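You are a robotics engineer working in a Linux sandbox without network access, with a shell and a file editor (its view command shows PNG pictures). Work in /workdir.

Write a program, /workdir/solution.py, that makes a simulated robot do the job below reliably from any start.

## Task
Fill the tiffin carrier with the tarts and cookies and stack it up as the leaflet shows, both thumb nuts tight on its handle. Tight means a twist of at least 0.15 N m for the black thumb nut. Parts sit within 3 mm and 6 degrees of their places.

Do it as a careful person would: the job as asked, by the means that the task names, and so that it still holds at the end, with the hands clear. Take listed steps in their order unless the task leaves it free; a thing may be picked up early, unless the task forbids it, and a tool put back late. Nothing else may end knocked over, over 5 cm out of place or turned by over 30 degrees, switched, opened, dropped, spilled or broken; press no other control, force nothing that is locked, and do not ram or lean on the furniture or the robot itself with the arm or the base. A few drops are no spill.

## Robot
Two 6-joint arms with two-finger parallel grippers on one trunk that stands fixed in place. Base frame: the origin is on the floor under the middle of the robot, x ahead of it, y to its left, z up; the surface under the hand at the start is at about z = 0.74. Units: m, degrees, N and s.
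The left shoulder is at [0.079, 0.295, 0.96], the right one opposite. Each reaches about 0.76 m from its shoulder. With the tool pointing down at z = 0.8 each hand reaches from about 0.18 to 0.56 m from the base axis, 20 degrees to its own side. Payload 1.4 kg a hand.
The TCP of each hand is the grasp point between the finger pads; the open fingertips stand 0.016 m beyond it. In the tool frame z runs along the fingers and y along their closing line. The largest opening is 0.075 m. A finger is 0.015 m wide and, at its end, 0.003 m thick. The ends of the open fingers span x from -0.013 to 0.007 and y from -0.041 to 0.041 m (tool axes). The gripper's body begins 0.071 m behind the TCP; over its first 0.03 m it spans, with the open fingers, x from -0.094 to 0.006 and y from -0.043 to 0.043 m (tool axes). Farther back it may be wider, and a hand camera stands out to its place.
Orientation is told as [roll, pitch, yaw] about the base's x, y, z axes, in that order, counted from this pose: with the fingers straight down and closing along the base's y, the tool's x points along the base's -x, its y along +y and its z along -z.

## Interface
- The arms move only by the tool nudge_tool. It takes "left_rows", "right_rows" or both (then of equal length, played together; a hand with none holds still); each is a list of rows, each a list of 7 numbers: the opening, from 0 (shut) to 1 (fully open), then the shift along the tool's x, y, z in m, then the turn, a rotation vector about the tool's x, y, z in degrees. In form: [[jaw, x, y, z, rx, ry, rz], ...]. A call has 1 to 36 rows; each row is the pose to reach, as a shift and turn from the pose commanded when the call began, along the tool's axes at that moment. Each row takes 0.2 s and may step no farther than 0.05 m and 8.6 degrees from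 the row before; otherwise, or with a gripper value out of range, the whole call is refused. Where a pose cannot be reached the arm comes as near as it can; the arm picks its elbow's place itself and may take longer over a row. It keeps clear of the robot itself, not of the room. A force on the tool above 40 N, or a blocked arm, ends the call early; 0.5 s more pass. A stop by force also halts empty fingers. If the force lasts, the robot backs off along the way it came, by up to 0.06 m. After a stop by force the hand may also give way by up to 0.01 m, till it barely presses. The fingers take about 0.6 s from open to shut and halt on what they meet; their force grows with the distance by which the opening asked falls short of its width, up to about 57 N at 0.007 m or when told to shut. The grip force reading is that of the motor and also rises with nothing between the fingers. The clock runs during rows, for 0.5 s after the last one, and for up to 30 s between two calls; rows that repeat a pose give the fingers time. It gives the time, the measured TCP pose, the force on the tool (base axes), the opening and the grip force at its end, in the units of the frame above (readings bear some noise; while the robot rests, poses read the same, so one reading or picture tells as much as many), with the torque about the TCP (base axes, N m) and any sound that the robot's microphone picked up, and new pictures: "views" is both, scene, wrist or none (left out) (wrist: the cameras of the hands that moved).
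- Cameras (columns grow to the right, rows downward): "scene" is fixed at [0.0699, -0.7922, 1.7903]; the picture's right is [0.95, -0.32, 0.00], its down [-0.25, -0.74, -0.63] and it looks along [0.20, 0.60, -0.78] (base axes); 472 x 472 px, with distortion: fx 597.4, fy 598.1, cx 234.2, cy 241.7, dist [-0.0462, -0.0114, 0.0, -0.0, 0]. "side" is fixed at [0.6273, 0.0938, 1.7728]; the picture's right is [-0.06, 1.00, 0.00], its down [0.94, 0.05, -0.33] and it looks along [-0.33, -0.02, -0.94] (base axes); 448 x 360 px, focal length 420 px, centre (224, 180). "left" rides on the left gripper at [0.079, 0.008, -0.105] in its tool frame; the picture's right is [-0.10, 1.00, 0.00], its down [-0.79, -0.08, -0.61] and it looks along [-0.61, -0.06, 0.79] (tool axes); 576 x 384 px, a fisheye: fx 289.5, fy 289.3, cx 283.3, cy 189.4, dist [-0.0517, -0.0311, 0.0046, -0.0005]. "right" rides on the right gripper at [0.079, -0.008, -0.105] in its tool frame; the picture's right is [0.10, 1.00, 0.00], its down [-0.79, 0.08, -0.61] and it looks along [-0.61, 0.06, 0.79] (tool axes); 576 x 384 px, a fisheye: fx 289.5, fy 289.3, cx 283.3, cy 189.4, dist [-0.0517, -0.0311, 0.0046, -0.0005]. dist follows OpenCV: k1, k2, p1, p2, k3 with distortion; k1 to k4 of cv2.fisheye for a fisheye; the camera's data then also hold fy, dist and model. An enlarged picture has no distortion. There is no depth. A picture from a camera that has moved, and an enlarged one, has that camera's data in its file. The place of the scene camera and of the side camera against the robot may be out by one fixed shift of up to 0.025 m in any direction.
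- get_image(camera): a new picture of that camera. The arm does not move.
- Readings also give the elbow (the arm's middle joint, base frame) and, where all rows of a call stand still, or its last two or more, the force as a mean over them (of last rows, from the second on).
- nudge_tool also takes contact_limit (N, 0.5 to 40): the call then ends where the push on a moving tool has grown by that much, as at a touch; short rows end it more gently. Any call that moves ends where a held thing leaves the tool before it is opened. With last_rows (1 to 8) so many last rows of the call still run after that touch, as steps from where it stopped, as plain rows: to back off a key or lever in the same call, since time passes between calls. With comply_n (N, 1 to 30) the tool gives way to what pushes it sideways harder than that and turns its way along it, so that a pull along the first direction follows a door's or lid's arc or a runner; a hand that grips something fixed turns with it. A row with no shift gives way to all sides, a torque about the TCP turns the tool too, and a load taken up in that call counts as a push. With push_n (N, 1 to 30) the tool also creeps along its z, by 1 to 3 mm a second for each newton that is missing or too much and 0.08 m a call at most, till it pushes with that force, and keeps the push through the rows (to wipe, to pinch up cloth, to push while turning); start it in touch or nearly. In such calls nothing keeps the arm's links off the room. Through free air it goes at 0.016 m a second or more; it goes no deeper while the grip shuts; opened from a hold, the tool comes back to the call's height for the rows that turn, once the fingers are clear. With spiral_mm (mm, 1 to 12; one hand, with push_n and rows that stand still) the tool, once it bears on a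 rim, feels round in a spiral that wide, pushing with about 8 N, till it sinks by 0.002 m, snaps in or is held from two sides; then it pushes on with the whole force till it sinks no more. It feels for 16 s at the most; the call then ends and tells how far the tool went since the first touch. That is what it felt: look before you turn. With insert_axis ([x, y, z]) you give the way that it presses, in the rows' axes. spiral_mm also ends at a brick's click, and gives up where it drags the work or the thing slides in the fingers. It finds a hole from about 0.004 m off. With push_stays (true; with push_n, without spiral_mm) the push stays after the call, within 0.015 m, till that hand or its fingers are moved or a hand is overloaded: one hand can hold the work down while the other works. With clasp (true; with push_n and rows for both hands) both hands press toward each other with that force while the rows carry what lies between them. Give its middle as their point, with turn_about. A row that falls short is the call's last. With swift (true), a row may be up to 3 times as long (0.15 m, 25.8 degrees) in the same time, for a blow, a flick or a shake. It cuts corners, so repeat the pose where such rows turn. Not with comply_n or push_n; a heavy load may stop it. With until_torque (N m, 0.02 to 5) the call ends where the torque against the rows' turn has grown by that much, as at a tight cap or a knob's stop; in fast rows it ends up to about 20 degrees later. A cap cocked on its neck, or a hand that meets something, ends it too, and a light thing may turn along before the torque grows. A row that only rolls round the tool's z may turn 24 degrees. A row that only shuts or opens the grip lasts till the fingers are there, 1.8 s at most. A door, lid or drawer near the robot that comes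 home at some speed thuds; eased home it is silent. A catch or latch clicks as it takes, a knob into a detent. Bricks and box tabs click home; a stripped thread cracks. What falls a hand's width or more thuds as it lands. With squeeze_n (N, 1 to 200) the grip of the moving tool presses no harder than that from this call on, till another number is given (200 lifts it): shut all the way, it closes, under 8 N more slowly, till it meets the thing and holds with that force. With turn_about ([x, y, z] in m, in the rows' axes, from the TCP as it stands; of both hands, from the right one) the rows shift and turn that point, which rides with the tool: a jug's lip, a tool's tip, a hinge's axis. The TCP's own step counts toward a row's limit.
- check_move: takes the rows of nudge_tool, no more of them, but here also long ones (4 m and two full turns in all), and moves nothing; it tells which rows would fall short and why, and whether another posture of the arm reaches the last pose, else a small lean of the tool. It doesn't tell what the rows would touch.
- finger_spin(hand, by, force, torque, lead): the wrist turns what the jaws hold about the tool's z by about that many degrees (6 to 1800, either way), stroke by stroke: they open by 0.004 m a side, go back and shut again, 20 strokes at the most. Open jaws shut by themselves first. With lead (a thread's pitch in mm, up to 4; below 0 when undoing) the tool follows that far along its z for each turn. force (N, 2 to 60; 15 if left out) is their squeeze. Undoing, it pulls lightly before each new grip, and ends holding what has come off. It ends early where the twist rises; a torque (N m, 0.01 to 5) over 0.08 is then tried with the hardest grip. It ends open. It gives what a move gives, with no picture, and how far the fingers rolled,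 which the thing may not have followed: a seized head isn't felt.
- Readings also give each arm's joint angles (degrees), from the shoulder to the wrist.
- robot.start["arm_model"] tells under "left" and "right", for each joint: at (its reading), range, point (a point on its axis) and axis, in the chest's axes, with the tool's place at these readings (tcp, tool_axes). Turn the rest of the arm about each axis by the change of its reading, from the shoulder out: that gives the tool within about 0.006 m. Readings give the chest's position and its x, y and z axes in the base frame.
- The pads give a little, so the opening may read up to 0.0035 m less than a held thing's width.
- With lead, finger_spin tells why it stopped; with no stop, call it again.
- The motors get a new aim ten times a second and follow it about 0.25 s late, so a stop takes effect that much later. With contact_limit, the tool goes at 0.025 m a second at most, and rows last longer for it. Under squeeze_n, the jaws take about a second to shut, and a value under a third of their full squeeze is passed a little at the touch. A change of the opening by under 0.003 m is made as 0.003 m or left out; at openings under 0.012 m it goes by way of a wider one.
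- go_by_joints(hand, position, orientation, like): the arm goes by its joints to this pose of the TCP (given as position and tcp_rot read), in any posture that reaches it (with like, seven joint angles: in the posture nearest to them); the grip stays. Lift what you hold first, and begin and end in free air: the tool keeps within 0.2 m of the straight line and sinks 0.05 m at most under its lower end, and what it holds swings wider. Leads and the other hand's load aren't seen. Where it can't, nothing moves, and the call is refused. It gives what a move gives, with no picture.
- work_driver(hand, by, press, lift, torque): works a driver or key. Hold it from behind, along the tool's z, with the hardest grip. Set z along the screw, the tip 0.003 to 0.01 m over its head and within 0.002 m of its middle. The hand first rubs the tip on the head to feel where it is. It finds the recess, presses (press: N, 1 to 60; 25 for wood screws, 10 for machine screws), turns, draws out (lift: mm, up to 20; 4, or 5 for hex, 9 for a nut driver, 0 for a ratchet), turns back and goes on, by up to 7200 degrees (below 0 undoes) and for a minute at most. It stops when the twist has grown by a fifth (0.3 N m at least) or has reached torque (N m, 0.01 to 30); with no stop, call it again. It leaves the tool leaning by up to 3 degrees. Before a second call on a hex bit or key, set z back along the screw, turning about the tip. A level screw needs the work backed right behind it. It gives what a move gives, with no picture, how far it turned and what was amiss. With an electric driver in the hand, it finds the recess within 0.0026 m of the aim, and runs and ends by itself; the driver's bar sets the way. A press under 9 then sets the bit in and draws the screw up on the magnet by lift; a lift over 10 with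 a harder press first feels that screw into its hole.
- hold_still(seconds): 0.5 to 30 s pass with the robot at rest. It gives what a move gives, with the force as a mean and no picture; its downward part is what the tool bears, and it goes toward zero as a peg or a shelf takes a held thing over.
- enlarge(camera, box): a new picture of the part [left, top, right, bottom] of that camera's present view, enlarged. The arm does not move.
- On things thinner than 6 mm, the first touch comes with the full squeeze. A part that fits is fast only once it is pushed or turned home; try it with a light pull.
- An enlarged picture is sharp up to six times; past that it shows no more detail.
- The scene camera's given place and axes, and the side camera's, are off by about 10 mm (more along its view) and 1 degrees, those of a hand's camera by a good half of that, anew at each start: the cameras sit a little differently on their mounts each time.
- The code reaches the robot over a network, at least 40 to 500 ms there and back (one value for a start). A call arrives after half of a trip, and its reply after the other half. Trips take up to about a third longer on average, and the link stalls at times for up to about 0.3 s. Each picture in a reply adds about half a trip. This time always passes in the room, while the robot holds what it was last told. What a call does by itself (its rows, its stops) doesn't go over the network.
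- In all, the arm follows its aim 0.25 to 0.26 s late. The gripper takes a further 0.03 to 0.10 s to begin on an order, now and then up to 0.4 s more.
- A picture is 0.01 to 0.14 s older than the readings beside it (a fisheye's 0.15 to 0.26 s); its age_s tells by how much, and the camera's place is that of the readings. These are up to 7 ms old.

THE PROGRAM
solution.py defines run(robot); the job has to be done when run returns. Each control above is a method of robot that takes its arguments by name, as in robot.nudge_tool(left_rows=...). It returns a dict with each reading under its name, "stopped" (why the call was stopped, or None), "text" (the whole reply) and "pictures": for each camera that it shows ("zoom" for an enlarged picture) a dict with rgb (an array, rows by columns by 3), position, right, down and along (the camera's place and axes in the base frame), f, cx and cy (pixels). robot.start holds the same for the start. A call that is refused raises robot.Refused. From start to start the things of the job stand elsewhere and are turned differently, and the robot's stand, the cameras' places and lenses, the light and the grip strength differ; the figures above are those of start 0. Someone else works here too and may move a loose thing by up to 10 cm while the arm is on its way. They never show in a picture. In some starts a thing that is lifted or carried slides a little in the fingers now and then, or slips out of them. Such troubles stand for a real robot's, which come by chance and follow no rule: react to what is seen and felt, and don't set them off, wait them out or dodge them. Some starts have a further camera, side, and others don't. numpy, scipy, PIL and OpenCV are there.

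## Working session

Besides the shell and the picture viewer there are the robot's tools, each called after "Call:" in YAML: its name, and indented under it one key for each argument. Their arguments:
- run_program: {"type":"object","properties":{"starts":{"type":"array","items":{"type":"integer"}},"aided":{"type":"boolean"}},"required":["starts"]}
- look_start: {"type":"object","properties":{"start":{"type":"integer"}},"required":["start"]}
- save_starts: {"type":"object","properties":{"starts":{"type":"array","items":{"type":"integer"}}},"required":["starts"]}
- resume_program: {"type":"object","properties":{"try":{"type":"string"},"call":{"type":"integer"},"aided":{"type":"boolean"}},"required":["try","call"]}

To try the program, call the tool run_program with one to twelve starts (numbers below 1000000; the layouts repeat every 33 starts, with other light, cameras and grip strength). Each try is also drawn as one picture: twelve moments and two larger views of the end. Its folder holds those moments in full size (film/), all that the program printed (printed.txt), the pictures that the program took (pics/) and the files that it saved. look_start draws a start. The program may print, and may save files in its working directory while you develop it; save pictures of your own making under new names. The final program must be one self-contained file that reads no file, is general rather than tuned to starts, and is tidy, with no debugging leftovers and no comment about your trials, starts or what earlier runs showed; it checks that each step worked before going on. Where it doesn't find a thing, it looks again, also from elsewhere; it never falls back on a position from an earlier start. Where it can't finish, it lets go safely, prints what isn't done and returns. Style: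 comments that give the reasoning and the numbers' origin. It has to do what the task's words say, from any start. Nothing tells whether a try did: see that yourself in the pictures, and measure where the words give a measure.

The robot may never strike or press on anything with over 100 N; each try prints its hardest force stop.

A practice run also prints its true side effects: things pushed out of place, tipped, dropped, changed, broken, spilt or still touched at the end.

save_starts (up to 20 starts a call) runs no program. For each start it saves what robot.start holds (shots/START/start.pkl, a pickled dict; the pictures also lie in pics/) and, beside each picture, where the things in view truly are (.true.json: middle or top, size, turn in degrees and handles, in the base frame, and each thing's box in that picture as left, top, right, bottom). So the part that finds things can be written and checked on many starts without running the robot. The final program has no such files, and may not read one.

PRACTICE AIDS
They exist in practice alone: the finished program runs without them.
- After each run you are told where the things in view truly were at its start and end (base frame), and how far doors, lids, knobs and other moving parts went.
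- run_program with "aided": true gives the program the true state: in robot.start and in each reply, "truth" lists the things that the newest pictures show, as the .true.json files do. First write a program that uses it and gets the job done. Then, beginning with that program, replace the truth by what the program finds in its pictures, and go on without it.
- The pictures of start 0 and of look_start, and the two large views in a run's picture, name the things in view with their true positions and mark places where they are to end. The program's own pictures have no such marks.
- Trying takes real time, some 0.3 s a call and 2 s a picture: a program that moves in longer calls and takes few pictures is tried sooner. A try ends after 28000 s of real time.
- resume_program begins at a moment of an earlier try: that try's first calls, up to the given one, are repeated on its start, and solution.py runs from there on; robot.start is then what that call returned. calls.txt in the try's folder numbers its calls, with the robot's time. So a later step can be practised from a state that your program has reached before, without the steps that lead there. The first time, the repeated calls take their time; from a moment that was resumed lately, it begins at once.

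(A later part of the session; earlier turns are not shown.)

```bash
cd /workdir && cat src/e_grasp.py dev/hook0.py dev/x4.py dev/x5.py build.sh
```

```text
# ---------------------------------------------------------------------------------------------
# Grasps, and how well an arm can make them.
# ---------------------------------------------------------------------------------------------
class Grasp:
    """The tool's pose in a part's frame, with the pads' point depth (mm) behind the tips at point (mm)."""

    def __init__(self, point, yaw, tilt, depth, width, spare, roll=0.0, cost=0.0):
        self.T = tool(np.array(point) * MM, yaw, tilt, roll) @ shift(z=depth * MM - TIP[2])
        self.width, self.opening = width * MM, min(OPEN, (width + spare) * MM)
        self.cost = cost + ((tilt - 20) / 45) ** 2 + (roll / 20) ** 2  # at 20 degrees the fingers stand slimmest


TILTS = (0, 10, 20, 30, 40, 47)  # at 50 degrees the camera is down on the table
GRASPS = {
    # A tier is pinched by a divider, clear of the crossing one, with the tips' lower corner 2 mm over the floor.
    "tier": [Grasp(turn(z=yaw)[:3, :3] @ [along, 0, 6 + 5.5 * math.sin(math.radians(tilt))], yaw, tilt, 0, 3, 16)
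             for yaw in (0, 90) for tilt in TILTS for along in (-15, 19) if along < 0 or tilt >= 20],
    "lid": [Grasp((0, 0, 19.5), yaw, tilt, 5, 19.6, 16) for yaw in range(0, 180, 15) for tilt in TILTS],
    "handle": [Grasp((0, 0, 47), 90, tilt, 8, 57.6, 16) for tilt in TILTS]
              + [Grasp((0, 0, 49.5), 0, tilt, 7, 18, 16, cost=0.5) for tilt in TILTS],
    "nut": [Grasp((0, 0, 11.5), 0, tilt, 4, 23.2, 14) for tilt in TILTS],
    # A pastry is held by the rim of its cup. The cup's wall leans by 8 degrees, so the hand may, too.
    "pastry": [Grasp((0, 0, 13.4), 0, tilt, 4.5, 29.2, 12, roll) for tilt in (-10, *TILTS) for roll in (-8, 0, 8)],
}
ROUND = np.array([turn(z=yaw) for yaw in range(0, 360, 15)])
SYMMETRIES = {"base": ROUND[::12], "tier": ROUND[::12], "lid": ROUND[::12], "handle": ROUND[::12], "nut": ROUND, "pastry": ROUND}


def near_balls(balls, point, reach=0.27):
    return balls[(norm(balls[:, :3] - point) < reach) & (balls[:, 2] + balls[:, 3] > point[2] - 0.03)]


def best_pose(arm, poses, opening, balls, lift, floor=TABLE):
    """The cheapest of these tool poses and its cost, which grows as room and reach run out."""
    hand, angles = Gripper.at(opening), arm.angles_for(poses)
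    margin = np.minimum(arm.margin(poses), arm.margin(raised(poses, lift)))
    costs = (np.maximum(16 - margin, 0) / 12) ** 2 + ((angles[:, 4] - 90) / 45) ** 2 + (angles[:, 5] / 130) ** 2
    costs[(margin < 0) | (hand.lowest(poses) < floor + 2 * MM)] = np.inf
    best = np.inf, None
    for i in np.argsort(costs):
        if costs[i] >= best[0]:
            break
        room = hand.clearance(poses[i], balls)
        cost = costs[i] + (max(7 * MM - room, 0) / (2.5 * MM)) ** 2
        if room > -MM and cost < best[0]:
            best = cost, poses[i]
    return best


# ---- development only ----
import pickle, time
np.set_printoptions(suppress=True, linewidth=200, precision=2)
class Spy:
    def __init__(s, robot, start=None, n=0):
        s.robot = robot; s.start = start or robot.start; s.Refused = robot.Refused; s.n = n
    def __getattr__(s, name):
        if name.startswith('__') or name == 'robot': raise AttributeError(name)
        def f(**kw):
            r = getattr(s.robot, name)(**kw); s.n += 1
            odd = [l for l in r['text'].split('\n') if l and not l.startswith(('t:', 'left_', 'right_', 'chest ', 'left joints allow', 'right joints allow', 'stops so far'))]
            if odd and name not in ('enlarge', 'get_image'): print('  [%d %s] %s' % (s.n, name, ' | '.join(odd)[:400]))
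            return r
        return f
SHOTS = []
def overlay(view, things, name, others=True):
    im = view.rgb.copy()
    im[view.blocked > 0] = im[view.blocked > 0] * 0.7 + np.array([0, 0, 60])
    for k, t in enumerate(things):
        X = apply(t.T, t.outline(view, [o for o in things if o is not t and others], spacing=4)[0])
        for a in view.project(X): cv2.circle(im, tuple(np.round(a * 16).astype(int)), 13, [(0, 255, 0), (255, 0, 255), (0, 255, 255)][k % 3], -1, cv2.LINE_AA, 4)
    cv2.putText(im, name, (4, 14), 0, 0.5, (255, 0, 0), 1, cv2.LINE_AA)
    cv2.imwrite('o_%s.jpg' % name, im[..., ::-1], [1, 92])
    return im
def d6(A, B):
    d = gap(A, B); return np.r_[d[:3] * 1000, d[3:]]
def p6(T): return np.r_[pos(T) * 1000, Rotation.from_matrix(T[:3, :3]).as_euler('xyz', degrees=True)]
def start0(robot, n=0):
    st = pickle.load(open('/workdir/shots/0/start.pkl', 'rb'))
    spy = Spy(robot, st, n); arms = []
    for side, e, sh, m in (('left', [0.33, -0.27, 0.55, -3.91, 1.08, 0.84], [-15.49, 0.3, 3.99], [0.26, -0.01, 0.07, -2.7, 1.0, 6.0]),
                           ('right', [-0.04, -0.08, 0.41, -0.28, 0.43, -0.35], [-0.39, 1.82, 0.91], [-0.64, -0.38, 0.04, -0.7, 4.9, 3.1])):
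        a = Arm(spy, side); a.set_errors(np.r_[e, 0, 0, 0]); a.offset = shift(*np.array(sh) * MM)
        a.mount = nudged(a.told_mount, np.r_[np.array(m[3:]) * MM, m[:3]]); a.take(robot.start); arms.append(a)
    return arms
def state(a, tag=''):
    r = a.reply; print(tag, 'n', a.robot.n, 'T', p6(a.T @ TOOL_DOWN), 'F', r[a.side + '_ft_force'], 'Tq', r[a.side + '_ft_torque'], 'w', a.width, r[a.side + '_grip_force'])
def box_of(t, grow=0.0):
    return apply(t.T, grid(*zip(t.shape.low - grow, t.shape.high + grow)))
_settle = Arm.settle
def settle(a, T, **k):
    errs = [d6(a.T @ shift(*TIP), T @ shift(*TIP))[:3]]; f = a.follow
    def g(*p, **kk):
        r = f(*p, **kk); errs.append(d6(a.T @ shift(*TIP), T @ shift(*TIP))[:3]); return r
    a.follow = g; _settle(a, T, **k); del a.follow
    if VERBOSE: print('   settle', norm(np.array(errs)).round(1))
Arm.settle = settle; VERBOSE = True
def refit(t, v, spread, others=(), across=.004, deep=.003, yaw=1.5):
    T, s = fit(t, [v], spread, others=others, steps=steps_around(v, t.middle, across, deep, .001, yaw)); print('  fit', t.name, d6(t.T, T), '%.2f' % s); t.T = T
def travel(a, H, z=0.95, **k):
    qa, qb = a.angles_for(raised(a.T, z - a.T[2, 3])), a.angles_for(raised(H, z - H[2, 3]))
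    a.follow([a.pose_at(qa + (qb - qa) * k / 8) for k in range(9)] + [H], rest=2)
def pick_tier(L, tier):
    G = turn(z=90) @ tool([-0.014, 0, 0.008], 0, 20) @ shift(*-TIP)
    best = max((turn(z=a) @ G for a in (0, 180)), key=lambda g: L.margin(tier.T @ g)); print('margin', L.margin(tier.T @ best))
    L.opening = 0.02
    travel(L, raised(tier.T @ best, 0.05))
    v = L.look(box_of(tier)); refit(tier, v, [.005, .005, .005, 1, 1, 3], across=.008, deep=.009, yaw=3)
    P = tier.T @ best
    L.follow([raised(P, 0.012)], pace=0.015); L.settle(raised(P, 0.012), within=.002); L.follow([P], pace=0.01); L.settle(P, within=.001)
    L.grip(0, rows=4); held = inv(L.T) @ tier.T
    L.follow([raised(L.T, 0.04)], pace=0.015, rest=2)
    return held
def thread(L, tier, base, held, level, eye=0.021, tag='', width=0.012):
    rel = max((turn(z=a) for a in (0, 180)), key=lambda g: L.margin(base.T @ shift(z=0.11) @ g @ inv(held)))
    def goal(z): return base.T @ shift(z=z) @ rel @ inv(held)
    over = ROD_TOP - eye
    if L.T[2, 3] < 0.85 or norm(pos(L.T) - pos(goal(over))) > 0.03: travel(L, goal(over + 0.01))
    for k, z in enumerate([over + 0.004, over - 0.015, level + 0.002]):
        tier.T = L.T @ held
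        v = L.look(np.r_[box_of(tier), apply(base.T, [[ROD_X, 0, 0.1], [-ROD_X, 0, 0.1]])])
        refit(tier, v, [.003, .003, .003, 3, 3, 3]); refit(base, v, [.004, .004, .004, .7, .7, 1.5], [tier], .005, .006)
        overlay(v, [tier, base], 'thread%s%d' % (tag, k)); held = inv(L.T) @ tier.T
        print(' rel', p6(inv(base.T @ rel) @ tier.T))
        L.follow([goal(z)], pace=0.008)
        if k != 1: L.settle(goal(z))
        state(L, 'z%d' % k); print('  off', d6(goal(z), L.T))
    L.follow([goal(level - 0.002)], pace=0.004); state(L, 'seated'); print('  off', d6(goal(level), L.T))
    L.grip(width); L.follow([raised(L.T, 0.03), raised(L.T, 0.12)])
    tier.T = base.T @ shift(z=level) @ rel
class Lab:
    def __init__(s, robot, n=0):
        s.arms = s.L, s.R = start0(robot, n); s.robot = s.L.robot
        names = {'baked pineapple tart': 'pineapple', 'chocolate tart': 'chocolate', 'cashew cookie': 'cashew'}
        import json; T = {}
        for c in ['scene', 'side', 'left', 'right']:
            for t in json.load(open('/workdir/shots/0/pics/000_%s.true.json' % c))['things']: T[t['name'], tuple(t['centre'])] = t
        s.loose = [Thing(names[t['name']], 'pastry', flat([*t['centre'][:2], t['foot_top_z'][0]])) for t in T.values() if t['name'] in names]
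        s.loose += [Thing(t['name'].split()[0], 'tier', flat([*t['centre'][:2], TABLE], t['yaw'])) for t in T.values() if 'tier' in t['name']]
        s.loose += [Thing('lid', 'lid', flat([.4887, .216, TABLE], -14.6)), Thing('handle', 'handle', flat([.339, .042, TABLE], -74)), Thing('nut', 'nut', flat([.254, .055, TABLE])), Thing('nut', 'nut', flat([.566, -.083, TABLE]))]
        s.carrier = Thing('carrier', 'base', flat([.44, .05, TABLE], -90)); s.filling = []; s.k = 0
    def balls(s, but=None):
        return np.concatenate([t.balls() for t in s.loose + [s.carrier] if t is not but] + [moved_balls(s.carrier.T @ r, SHAPES['pastry'].balls) for r in s.filling])
    def route(s, arm, goal, held=None):
        start, balls, hand = arm.T, s.balls(held), Gripper.at(arm.width)
        grip = held and inv(start) @ held.T
        def clear(T):
            if hand.lowest(T) < TABLE + .02 or hand.clearance(T, near_balls(balls, pos(T))) < .012: return False
            if not held: return True
            load = held.at(T @ grip); B = load.balls()
            under = balls[norm(balls[:, :2] - load.middle[:2]) < held.shape.radius + .015]
            return (under[:, 2] + under[:, 3]).max(initial=TABLE) + .012 < (B[:, 2] - B[:, 3]).min()
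        for height in np.arange(min(start[2, 3], goal[2, 3]), 1.05, .015):
            up, down = ([arm.within_reach(raised(T, h)) for h in np.arange(0, max(height - T[2, 3], 0) + .01, .015)] for T in (start, goal))
            a, b = arm.angles_for(up[-1]), arm.angles_for(down[-1])
            across = [arm.pose_at(q) for q in np.linspace(a, b, 2 + int(abs(b - a).max() / 2.5))]
            if all(map(clear, across)): break
        arm.follow(up[1:] + across[1:] + down[::-1][1:-1] + [goal], rest=0, shake=True)
    def fit(s, t, v, spread, others=(), across=.004, deep=.003, yaw=1.5):
        T, sup = fit(t, [v], np.array(spread) * [MM, MM, MM, 1, 1, 1], others=others, steps=steps_around(v, t.middle, across, deep, .001, yaw)); print('  fit', t.name, d6(t.T, T), '%.2f' % sup); t.T = T
    def shot(s, v, things, tag): s.k += 1; overlay(v, things, '%03d_%s' % (s.robot.n, tag))
    def plan(s, t, places, lift, spare):
        B0 = near_balls(s.balls(t), pos(t.T)); B1 = near_balls(s.balls(t), pos(places[0])); S = SYMMETRIES[t.kind]; opts = []
        for arm in s.arms:
            for g in GRASPS[t.kind]:
                c0, P0 = best_pose(arm, t.T @ S @ g.T, g.opening, B0, .05)
                if c0 < 50:
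                    c1, P1 = best_pose(arm, np.concatenate([p @ S @ g.T for p in places]), g.width + spare, B1, lift); opts.append((g.cost + c0 + c1, arm, g, P0, P1))
        return min(opts, key=lambda o: o[0])
    def park(s, arm):
        k = 1 if arm.side == 'left' else -1; P = tool([.2, .47 * k, .97], 50 * k)
        if norm(pos(P) - pos(arm.T)) > .03: s.route(arm, P)
    def pick(s, arm, t, g, P, squeeze):
        s.park([a for a in s.arms if a is not arm][0])
        rel = inv(t.T) @ P; arm.opening = g.opening
        s.route(arm, raised(P, .045)); v = arm.look(box_of(t, .012))
        s.fit(t, v, [5, 5, 2, 1, 1, 3], across=.008, deep=.009, yaw=3 if t.kind not in ('pastry', 'nut') else 0); s.shot(v, [t], 'pick'); P = t.T @ rel
        arm.follow([raised(P, .014)], pace=.015, rest=0, shake=True); arm.settle(raised(P, .014), within=.0015); arm.follow([P], pace=.008); arm.settle(P, within=.001)
        arm.grip(0, rows=4, squeeze_n=squeeze); state(arm, 'gripped'); held = inv(arm.T) @ t.T
        arm.follow([raised(arm.T, .04)], pace=.012); t.T = arm.T @ held; state(arm, 'lifted')
        return held
    def both(s, arm, t, held, tag, spin=3):
        t.T = arm.T @ held
        top = s.carrier.shape.balls[:, :3]; top = apply(s.carrier.T, top[top[:, 2] > (inv(s.carrier.T) @ t.T)[2, 3] - .04])
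        v = arm.look(np.r_[box_of(t), top]); rest = [Thing('p', 'pastry', s.carrier.T @ r) for r in s.filling]
        s.fit(t, v, [2, 2, 2, spin, spin, spin], yaw=0); s.fit(s.carrier, v, [4, 4, 4, .7, .7, 1.5], [t] + rest, .005, .006); s.shot(v, [t, s.carrier], tag)
        print('  rel', p6(inv(s.carrier.T) @ t.T)); return inv(arm.T) @ t.T
    def stack(s, name, level):
        t = [t for t in s.loose if t.name == name][0]; top = ROD_TOP - (.021 if t.kind == 'tier' else 0)
        c, arm, g, P0, P1 = s.plan(t, [s.carrier.T @ shift(z=level)], top + .01 - level, .008); print('==', name, arm.side, c)
        rel = inv(s.carrier.T) @ P1 @ inv(g.T) @ inv(inv(t.T) @ P0 @ inv(g.T)); rel[2, 3] = 0
        held = s.pick(arm, t, g, P0, 200)
        def goal(z): return s.carrier.T @ shift(z=z) @ rel @ inv(held)
        s.route(arm, goal(top + .008), t)
        for k in range(6):
            held = s.both(arm, t, held, 'over'); arm.settle(goal(top + .003), within=.0007)
            z = arm.T[2, 3]; arm.follow([raised(arm.T, -.013)], pace=.003); print('  sank', z - arm.T[2, 3]); 
            if z - arm.T[2, 3] > .008: break
            arm.follow([goal(top + .004)], pace=.004, shake=True)
        held = s.both(arm, t, held, 'in')
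        print(arm.follow([goal(level + .002)], pace=.008, contact_limit=12)); state(arm, 'low'); print(d6(goal(level), arm.T))
        arm.follow([raised(arm.T, goal(level - .003)[2, 3] - arm.T[2, 3])], pace=.004); state(arm, 'seated'); print(d6(goal(level), arm.T))
        arm.grip(g.width + .008); t.T = s.carrier.T @ shift(z=level) @ rel
        arm.follow([raised(arm.T, .04)], pace=.012)
        s.both(arm, t, inv(arm.T) @ t.T, 'after', 1)
        s.loose.remove(t); s.filling = []; s.carrier.shape = Shape(*s.carrier.shape.solids, *[Placed(x, shift(z=level)) for x in t.shape.solids])
    def fill(s, name, level, which, squeeze=3):
        t = [t for t in s.loose if t.name == name][which]
        free = [r for r in [shift(a * .022, b * .022, level + TIER_FLOOR) for a in SIDES for b in SIDES] if all(norm(pos(r) - pos(f)) > .01 for f in s.filling)]
        c, arm, g, P0, P1 = s.plan(t, [s.carrier.T @ raised(r, .003) for r in free], .04, .003); print('==', name, arm.side, c, p6(P1 @ TOOL_DOWN))
        rel = inv(s.carrier.T) @ P1 @ inv(g.T) @ inv(inv(t.T) @ P0 @ inv(g.T))
        held = s.pick(arm, t, g, P0, squeeze)
        def goal(z): return s.carrier.T @ shift(z=z) @ rel @ inv(held)
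        s.route(arm, goal(.03), t); held = s.both(arm, t, held, 'over', 6)
        arm.settle(goal(.03), within=.0015); arm.follow([goal(.003)], pace=.008, shake=True); arm.settle(goal(0))
        held = s.both(arm, t, held, 'low', 4); arm.settle(goal(0), within=.0008); state(arm, 'release')
        arm.grip(arm.width + .005); state(arm, 'open'); arm.follow([raised(arm.T, .04)], pace=.008); t.T = s.carrier.T @ raised(rel, -.003)
        s.both(arm, t, inv(arm.T) @ t.T, 'after', 3); s.loose.remove(t); s.filling.append(inv(s.carrier.T) @ t.T)
    def save(s, tag):
        pickle.dump((s.robot.n, [(t.name, t.kind, t.T) for t in s.loose], s.carrier.T, s.filling), open('s_%s.pkl' % tag, 'wb')); print('saved', tag, s.robot.n)
def load_lab(robot, fn, parts):
    n, loose, T, filling = pickle.load(open(fn, 'rb')); s = Lab(robot, n); s.loose = [Thing(*x) for x in loose]; s.carrier.T = T; s.filling = filling
    s.carrier.shape = Shape(*s.carrier.shape.solids, *[Placed(x, shift(z=z)) for k, z in parts for x in SHAPES[k].solids])
    for a in s.arms: a.opening = min(OPEN, a.width)
    return s
def run(robot):
    s = Lab(robot)
    s.stack('green', .008); s.save('green')
    s.fill('pineapple', .008, 0); s.fill('pineapple', .008, 0, 4)
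    s.stack('yellow', .038); s.stack('pink', .068); s.stack('lid', .098); s.stack('handle', .1055); s.save('handle')
#!/bin/bash
# build.sh [dev files...]: solution.py = src/*.py + the given development files
cd /workdir; cat src/*.py "$@" > solution.py; python -c "import ast;ast.parse(open('/workdir/solution.py').read())"
```

```bash
cd /workdir; cat dev/f0.py dev/v0.py dev/sh.py; ls runs/012_start0; cat runs/012_start0/printed.txt | cut -c1-220
```

```text
from g0 import *
np.set_printoptions(suppress=True,linewidth=200,precision=2)
FV=np.array([[6,0,16],[-6,0,16],[-30,.3,-10],[-50,1,-31],[6,2,16],[6,4.7,-2],[6,17,-38]],float)
FE=[(0,1,6),(1,2,12),(2,3,8),(4,5,12),(5,6,16),(0,4,3)]
def fpts(V,w):
    X=[];T=[]
    for s in(-1,1):
        for a,b,n in FE:
            x,t=seg(V[a],V[b],n); x=x.copy(); x[:,1]=s*(x[:,1]+w*500); t=t*[1,s,1]; X.append(x); T.append(t)
    return np.concatenate(X)/1000,np.concatenate(T)
def toolcam(l,d):
    c=Cam(l['pic']); c.C=l['R'].T@(c.C-l['p'])+d[3:]/1000; c.R=rv(np.radians(d[:3]))@l['R'].T@c.R; return c
def fuv(l,V,d):
    c=toolcam(l,d); X,T=fpts(V,l['w']); u=c.proj(X); t=c.proj(X+T*1e-4)-u; t/=np.linalg.norm(t,axis=1)[:,None]; return u,np.stack([-t[:,1],t[:,0]],1)
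def fcoarse(l,V):
    im=cv2.GaussianBlur(l['pic']['rgb'].astype(np.float32).mean(2),(0,0),1.5); im=np.log(im+10); gx=cv2.Sobel(im,-1,1,0)/8; gy=cv2.Sobel(im,-1,0,1)/8
    c=toolcam(l,np.zeros(6)); X,T=fpts(V,l['w']); u,n=fuv(l,V,np.zeros(6))
    g=np.arange(-12,12.1,1); S=np.stack(np.meshgrid(g,g,np.arange(-12,12.1,2)),-1).reshape(-1,3)/1000@c.R.T
    v=np.clip(np.round(c.proj(X[None]-S[:,None])).astype(int),0,[im.shape[1]-1,im.shape[0]-1])
    sc=np.minimum(np.abs(gx[v[...,1],v[...,0]]*n[:,0]+gy[v[...,1],v[...,0]]*n[:,1]),.2).mean(1)
    return np.r_[0,0,0,S[sc.argmax()]*1000]
def fbundle(Ls,V,D,Lp,free=True):
    keys=list(D); nv=V.size; N=nv+6*len(keys); H=np.zeros((N,N)); b=np.zeros(N); rs=[]
    for l in Ls:
        d=D[l['fk']]; u,n=fuv(l,V,d); im=np.log(l['pic']['rgb'].astype(np.float32)+10)*60
        off,ok=edges(im,u,n,round(Lp*max(1,l['pic']['f']/400))); ok&=(u>3).all(1)&(u[:,0]<572)&(u[:,1]<im.shape[0]-4)
        J=np.zeros((len(u),N)); h=1e-3; ci=nv+6*keys.index(l['fk'])
        if free:
            for j in range(nv): J[:,j]=((fuv(l,V+h*np.eye(nv)[j].reshape(V.shape),d)[0]-u)*n).sum(1)/h
        for j in range(6): J[:,ci+j]=((fuv(l,V,d+h*np.eye(6)[j])[0]-u)*n).sum(1)/h
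        w=ok/(1+(off/(.3*Lp))**2)*4; H+=J.T@(J*w[:,None]); b+=J.T@(w*np.where(ok,off,0)); rs.append(np.median(np.abs(off[ok])))
    s=np.full(V.shape,2.); s[0,1]=.01; s[0,2]=.05; j=np.arange(nv); H[j,j]+=1/s.ravel()**2; b[j]+=(FV-V).ravel()/s.ravel()**2
    for k,key in enumerate(keys):
        s=np.repeat([.4,4],3); j=nv+6*k+np.arange(6); H[j,j]+=1/s**2; b[j]-=D[key]/s**2
    x=np.linalg.solve(H,b)
    if free: V+=x[:nv].reshape(V.shape)
    for k,key in enumerate(keys): D[key]=D[key]+x[nv+6*k:][:6]
    return np.array(rs)
if __name__=='__main__':
    Ls=[]
    for i in range(33):
        s=pickle.load(open('/workdir/shots/%d/start.pkl'%i,'rb'))
        for h in('left','right'): Ls.append(dict(pic=s['pictures'][h],p=np.array(s[h+'_position']),R=rpy2R(s[h+'_tcp_rot']),w=s[h+'_grip_width'],fk=(i,h)))
    V=FV.copy(); D={l['fk']:fcoarse(l,V) for l in Ls}
    for l in load('006_start0'):
        if l['tag'] in('zjaw1','zjaw0.4','zjaw0.7','L4rod1','L0pink','L1lid','L2lid','jaw0.4'): l['fk']=(0,l['cam']); Ls.append(l)
    for Lp in[5,5,4,4,3,3,2,2,2]: rs=fbundle(Ls,V,D,Lp)
    print(V); print(rs); A=np.array(list(D.values())); print(A.mean(0),A.std(0),np.abs(A).max(0)); print(D[0,'left'],D[0,'right'])
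    for h in('left','right'):
        l=[l for l in Ls if l['fk']==(0,h)][0]; c=toolcam(l,np.zeros(6)); print(c.C*1000,c.R.round(4).tolist())
    pickle.dump((V,D),open('/tmp/f.pkl','wb'))
    ims=[]
    for l in[Ls[-8],Ls[-1],Ls[7]]:
        im=l['pic']['rgb'].copy()
        for a in fuv(l,V,D[l['fk']])[0]: cv2.circle(im,tuple(np.round(a*16).astype(int)),14,(0,255,0),-1,cv2.LINE_AA,4)
        ims.append(im)
    sheet(ims,3)
from k0 import *
from PIL import Image
from scipy.optimize import least_squares
import pickle, json
class Cam:
    def __init__(s,p):
        s.rgb=p['rgb']; s.C=np.array(p['position'],float); A=np.array([p['right'],p['down'],p['along']],float).T
        u,_,vt=np.linalg.svd(A); s.R=u@vt
        s.f=np.array([p['f'],p.get('fy',p['f'])]); s.c=np.array([p['cx'],p['cy']])-.5; s.model=p.get('model'); s.k=p.get('dist')
    def pix(s,v):
        v=np.asarray(v,float)
        if s.model=='fisheye':
            n=np.hypot(v[...,0],v[...,1])+1e-12; th=np.arctan2(n,v[...,2]); k=s.k; t2=np.minimum(th,1.35)**2
            g=th*(1+t2*(k[0]+t2*(k[1]+t2*(k[2]+t2*k[3]))))/n
            return v[...,:2]*g[...,None]*s.f+s.c
        x=v[...,:2]/np.maximum(v[...,2:],1e-6)
        if s.model=='radial':
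            r2=np.minimum((x**2).sum(-1,keepdims=True),1); x=x*(1+r2*(s.k[0]+r2*(s.k[1]+r2*s.k[4])))
        return x*s.f+s.c
    def proj(s,X): return s.pix((np.asarray(X)-s.C)@s.R)
    def rayc(s,u):
        x=(np.asarray(u,float)-s.c)/s.f
        if s.model=='fisheye':
            r=np.linalg.norm(x,axis=-1)+1e-12; th=r.copy(); k=s.k
            for _ in range(25): t2=np.minimum(th,1.35)**2; th=r/(1+t2*(k[0]+t2*(k[1]+t2*(k[2]+t2*k[3]))))
            return np.concatenate([x*(np.sin(th)/r)[...,None],np.cos(th)[...,None]],-1)
        if s.model=='radial':
            y=x.copy()
            for _ in range(10): r2=(y**2).sum(-1,keepdims=True); y=x/(1+r2*(s.k[0]+r2*(s.k[1]+r2*s.k[4])))
            x=y
        v=np.concatenate([x,np.ones(x.shape[:-1]+(1,))],-1); return v/np.linalg.norm(v,axis=-1,keepdims=True)
    def ray(s,u): return s.rayc(u)@s.R.T
    def hit(s,u,z):
        d=s.ray(u); return s.C+d*((z-s.C[2])/d[...,2:])
    def ortho(s,z,x0,x1,y0,y1,res):
        X,Y=np.meshgrid(np.arange(x1,x0,-res),np.arange(y1,y0,-res),indexing='ij')
        u=s.proj(np.stack([X,Y,np.full_like(X,z)],-1)).astype(np.float32)
        return cv2.remap(s.rgb,u[...,0],u[...,1],cv2.INTER_LINEAR)
def truth(i):
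    T={}
    for c in ['scene','side','left','right']:
        for t in json.load(open('/workdir/shots/%d/pics/000_%s.true.json'%(i%33,c)))['things']: T[(t['name'],tuple(t['centre']))]=t
    return list(T.values())
def circ(c,r,n=64,a0=0,a1=360):
    a=np.radians(np.linspace(a0,a1,n)); return np.array(c)+r*np.stack([np.cos(a),np.sin(a),0*a],1)
def draw(im,u,col=(255,0,255),sc=1):
    cv2.polylines(im,[np.round(((u+.5)*sc-.5)*16).astype(np.int32)],False,col,1,cv2.LINE_AA,4)
def sheet(ims,nc,fn='/tmp/a.png'):
    h=max(i.shape[0] for i in ims); w=max(i.shape[1] for i in ims); nr=-(-len(ims)//nc)
    W=np.zeros((nr*h,nc*w,3),np.uint8)
    for k,i in enumerate(ims): W[k//nc*h:k//nc*h+i.shape[0],k%nc*w:k%nc*w+i.shape[1]]=i if i.ndim==3 else i[...,None]
    Image.fromarray(W).save(fn)
#!/usr/bin/env python
# sh.py cols scale files... -> /tmp/a.png
import sys,cv2,numpy as np
nc=int(sys.argv[1]); sc=float(sys.argv[2]); ims=[cv2.resize(cv2.imread(f),None,fx=sc,fy=sc,interpolation=cv2.INTER_AREA if sc<1 else cv2.INTER_CUBIC) for f in sys.argv[3:]]
h=max(i.shape[0] for i in ims); w=max(i.shape[1] for i in ims); W=np.zeros((-(-len(ims)//nc)*h,nc*w,3),np.uint8)
for k,i in enumerate(ims): W[k//nc*h:k//nc*h+i.shape[0],k%nc*w:k%nc*w+i.shape[1]]=i
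cv2.imwrite('/tmp/a.png',W)
calls.txt
film
film.png
o_003_pick.jpg
o_010_over.jpg
o_016_in.jpg
o_021_after.jpg
o_023_pick.jpg
o_035_over.jpg
o_042_low.jpg
o_049_after.jpg
o_051_pick.jpg
o_061_over.jpg
o_069_low.jpg
o_073_after.jpg
o_075_pick.jpg
o_081_over.jpg
o_086_over.jpg
o_092_in.jpg
o_097_after.jpg
o_099_pick.jpg
o_106_over.jpg
o_112_in.jpg
o_117_after.jpg
o_119_pick.jpg
o_125_over.jpg
o_129_in.jpg
o_134_after.jpg
o_137_pick.jpg
o_144_over.jpg
o_150_in.jpg
o_155_after.jpg
pics
printed.txt
s_green.pkl
s_handle.pkl
solution.py
== green left 1.333128756666953
  fit green [-4.87  5.01  0.73  1.32  0.52 -0.09] 0.80
   settle [0.4]
   settle [1.1 0.9]
gripped n 7 T [304.71 420.62 762.32  -0.01 -11.41 107.86] F [0.4, -0.2, 0.7] Tq [-0.06, 0.04, 0.0] w 0.0022 56.8
lifted n 8 T [302.49 418.85 800.12   0.79 -11.31 107.83] F [0.4, 0.9, -2.7] Tq [0.01, -0.01, 0.01] w 0.0022 57.4
  fit green [-1.02 -0.13 -0.   -0.48 -0.15 -0.33] 0.82
  fit carrier [ 0.42 -1.18  0.78 -0.42 -0.29 -0.08] 0.67
  rel [ -1.13  -1.86 111.28  -0.08   0.38  -0.04]
   settle [3.9 0.9 0.9 2.5 1.4]
  sank 0.012834680535137033
  fit green [-0.28 -0.02  0.19 -0.03  0.05 -0.06] 0.81
  fit carrier [ 0.    0.27  0.27 -0.15 -0.   -0.22] 0.68
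  rel [-0.06 -0.19 96.48  0.27  0.01  0.15]
True
low n 17 T [423.58  48.86 771.68  -0.06 -10.25   0.2 ] F [0.0, 0.4, -0.7] Tq [0.01, 0.04, 0.05] w 0.0022 56.6
[-0.31 -0.52  0.84  0.1  -0.06  0.16]
seated n 18 T [423.57  48.56 771.48  -0.07 -10.25   0.2 ] F [-0.6, 0.5, 1.8] Tq [-0.01, -0.13, 0.01] w 0.0022 57.1
[-0.31 -0.83  0.64  0.1  -0.06  0.16]
  fit green [ 0.72 -0.3   0.46  0.01 -0.16  0.18] 0.78
  fit carrier [-0.14  0.04  0.36  0.14  0.08  0.25] 0.72
  rel [ 0.32  0.85  8.09  0.24 -0.13 -0.07]
saved green 21
== pineapple left 1.1185195196841011 [459.23  32.56 779.88  -8.19 -30.46 -44.96]
  fit pineapple [-2.07 -5.03  6.14 -0.23 -0.51 -0.05] 0.53
   settle [3.3 2.4 0.5]
   settle [1.6 3.2 2.7 3.6 3.8]
gripped n 32 T [ 387.11 -182.92  775.7    -7.9   -30.2   -45.22] F [-0.6, -0.4, 1.1] Tq [-0.01, 0.07, 0.01] w 0.026 1.6
lifted n 33 T [ 385.96 -181.27  809.67   -7.79  -29.91  -45.33] F [0.2, 0.2, -1.0] Tq [-0.04, -0.01, -0.03] w 0.026 2.0
  fit pineapple [-0.67 -0.57  0.27  0.12 -0.95  0.01] 0.69
  fit carrier [-1.33 -3.38  0.76 -0.13  0.59 -0.2 ] 0.73
  rel [20.08 22.73 48.85  0.02 -1.65 90.37]
   settle [4.3 1. ]
   settle [3.  1.  1.1 2.8 2.5]
  fit pineapple [ 0.35 -0.03  0.48  0.18 -0.95  0.01] 0.62
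  fit carrier [ 0.53 -0.1  -0.4  -0.26 -0.07  0.13] 0.75
  rel [22.79 23.64 17.28  0.42 -1.21 89.91]
   settle [2.8 0.9 1.  1.5 2.4]
release n 46 T [456.32  31.32 776.28 -10.95 -28.66 -43.77] F [-1.0, 0.5, 0.3] Tq [-0.02, -0.01, -0.02] w 0.026 2.2
open n 47 T [456.12  31.41 776.55 -10.94 -28.56 -43.87] F [-0.4, 0.1, 0.8] Tq [-0.01, -0.02, 0.02] w 0.0309 0.1
  fit pineapple [-2.21 -0.6   0.2   0.25 -2.38  0.03] 0.68
  fit carrier [-0.   -0.36 -0.02 -0.06 -0.06 -0.14] 0.79
  rel [22.21 19.86 12.16  0.31 -2.32 90.13]
== pineapple left 2.1853922002963424 [ 420.47   29.12  780.35    8.52  -30.81 -135.52]
  fit pineapple [-2.95 -5.41  6.46 -0.46 -0.05 -0.07] 0.49
   settle [2.5 1.1]
   settle [1.6 2.5 1.4 0.8]
gripped n 58 T [ 220.77 -186.91  769.44    7.84  -30.38  -74.98] F [-0.5, 1.2, 0.6] Tq [0.0, -0.04, -0.03] w 0.0234 5.8
lifted n 59 T [ 221.71 -186.95  809.3     7.85  -30.38  -74.98] F [-0.6, -0.1, -0.9] Tq [-0.04, -0.02, 0.0] w 0.0234 5.5
  fit pineapple [ 0.61 -0.87  0.77  0.89 -0.65  0.01] 0.71
  fit carrier [-4.59  0.32  0.36  0.53  0.61 -0.17] 0.75
  rel [ 24.68 -16.04  48.33   1.1   -0.53  30.06]
   settle [7.2 1.8 1.4]
   settle [3.7 2.3 1.  2.1 2.5]
  fit pineapple [-0.08 -0.54  0.91 -1.43  0.55  0.01] 0.57
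  fit carrier [ 0.62  0.47 -0.09  0.06  0.19  0.15] 0.75
  rel [ 23.3  -21.85  18.19  -1.    -1.25  29.84]
   settle [3.3 0.5]
release n 70 T [ 417.37   32.39  778.6     6.99  -30.52 -134.68] F [0.9, -0.5, -0.5] Tq [-0.02, 0.03, 0.01] w 0.0234 5.6
open n 71 T [ 417.17   32.18  778.58    6.89  -30.52 -134.69] F [0.8, 0.0, 0.1] Tq [0.04, -0.01, -0.02] w 0.0286 0.9
  fit pineapple [-2.34 -0.68  2.79  0.85 -1.92 -0.  ] 0.20
  fit carrier [-0.79  0.26 -0.03  0.01 -0.24 -0.13] 0.73
  rel [ 23.01 -23.48  14.89   1.88  -0.1   30.13]
== yellow left 0.18042441167766726
  [74 nudge_tool] stopped in row 4 (left hand): the held thing left the tool; the commanded pose is now the measured one
  fit yellow [-7.67 -1.84  3.26  0.27  0.99 -0.81] 0.79
   settle [0.6]
   settle [0.4]
gripped n 78 T [237.52 227.88 766.58   0.57  -8.96  14.25] F [-0.1, -0.5, 1.2] Tq [-0.02, 0.1, 0.05] w 0.002 57.0
lifted n 79 T [234.74 228.65 804.39   0.69  -8.67  14.13] F [-0.6, 0.8, -2.3] Tq [0.0, 0.0, -0.02] w 0.002 57.1
  fit yellow [ 4.77 -1.13 -1.19 -1.01 -0.44 -0.62] 0.66
  fit carrier [ 5.67  2.36 -0.68 -0.54 -0.35  0.6 ] 0.66
  rel [  3.93  -0.02 112.25  -0.18  -0.14  -1.22]
   settle [5.5 0.9 0.5]
  sank 0.0015740934419347097
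  fit yellow [ 2.64  1.27 -1.82  0.31 -0.87  0.48] 0.82
  fit carrier [ 0.98  0.37  0.04  0.12 -0.45 -0.3 ] 0.69
  rel [ -1.07   3.06 105.24   0.46   0.27   0.8 ]
   settle [4.2 3.1 2.8 3.6 4.1]
  sank 0.009879668629513394
  fit yellow [-0.18  0.19 -0.26  0.27  0.02 -0.09] 0.82
  fit carrier [ 0.17  0.28  0.06  0.12 -0.68  0.1 ] 0.71
  rel [-0.09  0.15 93.97 -0.95  0.06 -0.04]
True
low n 93 T [415.28  49.45 807.31  -0.05  -8.85   0.15] F [0.2, -0.9, 0.0] Tq [-0.03, 0.04, 0.0] w 0.002 57.1
[-1.11 -0.11  1.43  0.05  0.35 -0.23]
seated n 94 T [415.78  49.35 805.72  -0.05  -8.85   0.15] F [0.5, -0.6, 1.8] Tq [-0.05, -0.1, 0.0] w 0.002 57.3
[-0.61 -0.21 -0.16  0.05  0.35 -0.23]
  fit yellow [-0.16 -0.37  0.05  0.11  0.22 -0.08] 0.82
  fit carrier [-1.22 -0.45  0.02  0.18  0.42 -0.15] 0.67
  rel [-0.19  0.78 38.02  0.2  -0.06  0.07]
== pink left 0.3093369165108682
  fit pink [ 0.94  0.78  0.65  0.1  -0.25 -0.25] 0.79
   settle [1.3]
   settle [1.5 0.7]
gripped n 103 T [479.79 372.55 762.49   0.17 -10.19  -0.37] F [2.4, 0.3, -0.2] Tq [0.05, 0.03, -0.05] w 0.0022 57.6
lifted n 104 T [475.73 372.1  795.43  -0.12  -8.88  -0.26] F [-0.4, 0.3, -2.3] Tq [0.03, -0.01, 0.03] w 0.0022 56.8
  fit pink [-0.74 -1.36 -0.04 -0.08  0.38 -0.27] 0.81
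  fit carrier [-2.79 -3.48  0.65 -0.78  0.59  0.14] 0.80
  rel [ -0.96   0.61 113.13   0.28   1.18  -0.4 ]
   settle [5.6 3.2 2.1 2.8 3.2]
  sank 0.011886892494983314
  fit pink [ 0.1   0.36  0.25  0.    0.01 -0.03] 0.82
  fit carrier [ 0.17  0.19  0.03  0.   -0.01 -0.05] 0.79
  rel [ 0.47  0.42 99.27  0.16 -0.14  0.02]
True
low n 113 T [439.47  66.86 833.54   0.06 -11.07 -89.88] F [-0.6, -0.5, -0.6] Tq [0.07, 0.06, 0.03] w 0.0022 57.3
[ 1.08  0.38  2.12 -0.03  0.04 -0.01]
seated n 114 T [438.86  66.67 831.45   0.06 -11.17 -89.89] F [0.8, -0.8, 1.9] Tq [0.1, 0.06, -0.01] w 0.0022 57.0
[ 0.47  0.18  0.04 -0.13  0.04 -0.01]
  fit pink [ 0.11 -0.23 -0.63  0.57  0.35  0.03] 0.75
  fit carrier [-0.18  0.21  0.43  0.03  0.03 -0.1 ] 0.76
  rel [ 0.38  0.25 66.93 -0.31  0.54  0.14]
== lid left 0.16738933419888496
  fit lid [ 0.79  0.79  0.06  0.06 -0.19 -0.04] 0.70
   settle [0.3]
   settle [0.9]
gripped n 122 T [487.   216.46 770.37   0.13 -10.15  15.24] F [-1.0, 0.2, 0.8] Tq [0.06, 0.05, -0.01] w 0.0188 57.0
lifted n 123 T [484.35 216.67 805.62   0.24  -9.65  15.22] F [0.8, -0.7, -2.2] Tq [0.02, 0.0, 0.01] w 0.0188 57.0
  fit lid [ 0.06 -0.49  0.04 -0.18  0.19  0.15] 0.75
  fit carrier [ 1.55 -0.28  0.69 -0.03  0.06  0.27] 0.76
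  rel [ -0.3   -0.78 135.11  -0.27  -0.03  -0.08]
   settle [6.2 1.1 0.3]
  sank 0.012616160573659219
  fit lid [-0.35  0.08 -0.03  0.11  0.17 -0.05] 0.76
  fit carrier [ 0.13  0.37 -0.25  0.17 -0.1   0.01] 0.77
  rel [ -0.34  -0.62 116.76  -0.4   -0.14   0.19]
True
low n 130 T [438.49  50.87 874.78  -0.68 -10.7  -59.97] F [0.1, -0.3, 0.5] Tq [-0.01, 0.02, 0.01] w 0.0188 56.4
[-0.68  0.05  3.57 -0.09  0.32 -0.  ]
seated n 131 T [438.57  50.88 870.22  -0.58 -10.8  -59.97] F [0.5, -0.3, 1.5] Tq [0.08, 0.01, -0.04] w 0.0188 56.9
[-0.6   0.06 -0.99 -0.13  0.18  0.01]
  fit lid [-0.31 -0.49 -1.17  0.23  0.13  0.06] 0.71
  fit carrier [ 0.19 -0.34  0.07 -0.   -0.13  0.02] 0.72
  rel [ 0.13 -0.27 96.75 -0.26  0.23  0.05]
== handle right 0.6078991661493582
  fit handle [ 1.41  3.78  2.7   0.45 -0.18  0.11] 0.68
   settle [1.4]
   settle [2.1 0.6]
gripped n 141 T [335.91  44.67 796.64   0.51 -30.11  15.88] F [-0.4, -1.2, 0.4] Tq [0.01, -0.03, -0.05] w 0.0573 56.8
lifted n 142 T [335.18  42.48 831.93   0.21 -29.71  15.98] F [0.1, 2.3, -3.1] Tq [0.06, -0.03, 0.02] w 0.0573 57.2
  fit handle [-0.17  0.51  0.17 -0.12  0.48 -0.03] 0.72
  fit carrier [ 5.3   5.6  -0.17  1.07 -0.84 -0.32] 0.75
  rel [  2.79  -3.21 136.06  -1.36  -0.88   0.17]
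   settle [7.6 0.9 1.4 2.1 1.9]
  sank 0.011902000796804701
  fit handle [ 0.08  0.28 -0.    0.02 -0.42  0.04] 0.70
  fit carrier [ 0.03  0.27 -0.27  0.06 -0.08 -0.04] 0.74
  rel [  0.78   0.28 115.89   0.39  -0.16  -0.12]
True
low n 151 T [438.81  50.76 907.56   0.43 -30.76  -0.52] F [0.6, 1.6, 2.4] Tq [0.06, 0.03, 0.02] w 0.0573 57.0
[ 0.37 -0.06  5.75  0.1  -0.19 -0.07]
seated n 152 T [438.8   51.04 902.26   0.53 -30.76  -0.42] F [0.5, 2.5, 4.1] Tq [0.0, 0.06, -0.07] w 0.0573 56.7
[ 0.35  0.22  0.45  0.19 -0.19  0.08]
  fit handle [ 0.71 -0.16  0.39  0.14  0.4   0.01] 0.73
  fit carrier [ 0.52 -0.16 -0.31  0.15  0.02 -0.01] 0.75
  rel [ -0.28   0.15 106.19  -0.38  -0.01   0.02]
saved handle 155
```

View /workdir/start0/pics/000_scene.png

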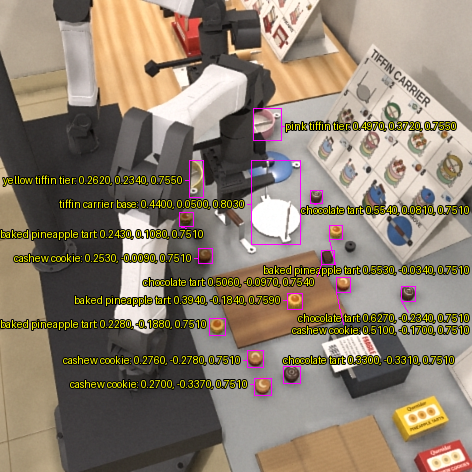

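```bash
cd /workdir/runs/012_start0 && python ../../dev/sh.py 4 0.9 o_023_pick.jpg o_035_over.jpg o_042_low.jpg o_049_after.jpg o_051_pick.jpg o_061_over.jpg o_069_low.jpg o_073_after.jpg; python -c "
import cv2;print(cv2.imread('o_023_pick.jpg').shape)"; ls pics | head -40
```

```text
(576, 576, 3)
000_left.json
000_left.png
000_right.json
000_right.png
000_scene.json
000_scene.png
000_side.json
000_side.png
005_zoom.json
005_zoom.png
015_zoom.json
015_zoom.png
023_zoom.json
023_zoom.png
030_zoom.json
030_zoom.png
033_zoom.json
033_zoom.png
050_zoom.json
050_zoom.png
059_zoom.json
059_zoom.png
068_zoom.json
068_zoom.png
071_zoom.json
071_zoom.png
084_zoom.json
084_zoom.png
094_zoom.json
094_zoom.png
098_zoom.json
098_zoom.png
100_zoom.json
100_zoom.png
108_zoom.json
108_zoom.png
114_zoom.json
114_zoom.png
121_zoom.json
121_zoom.png
```

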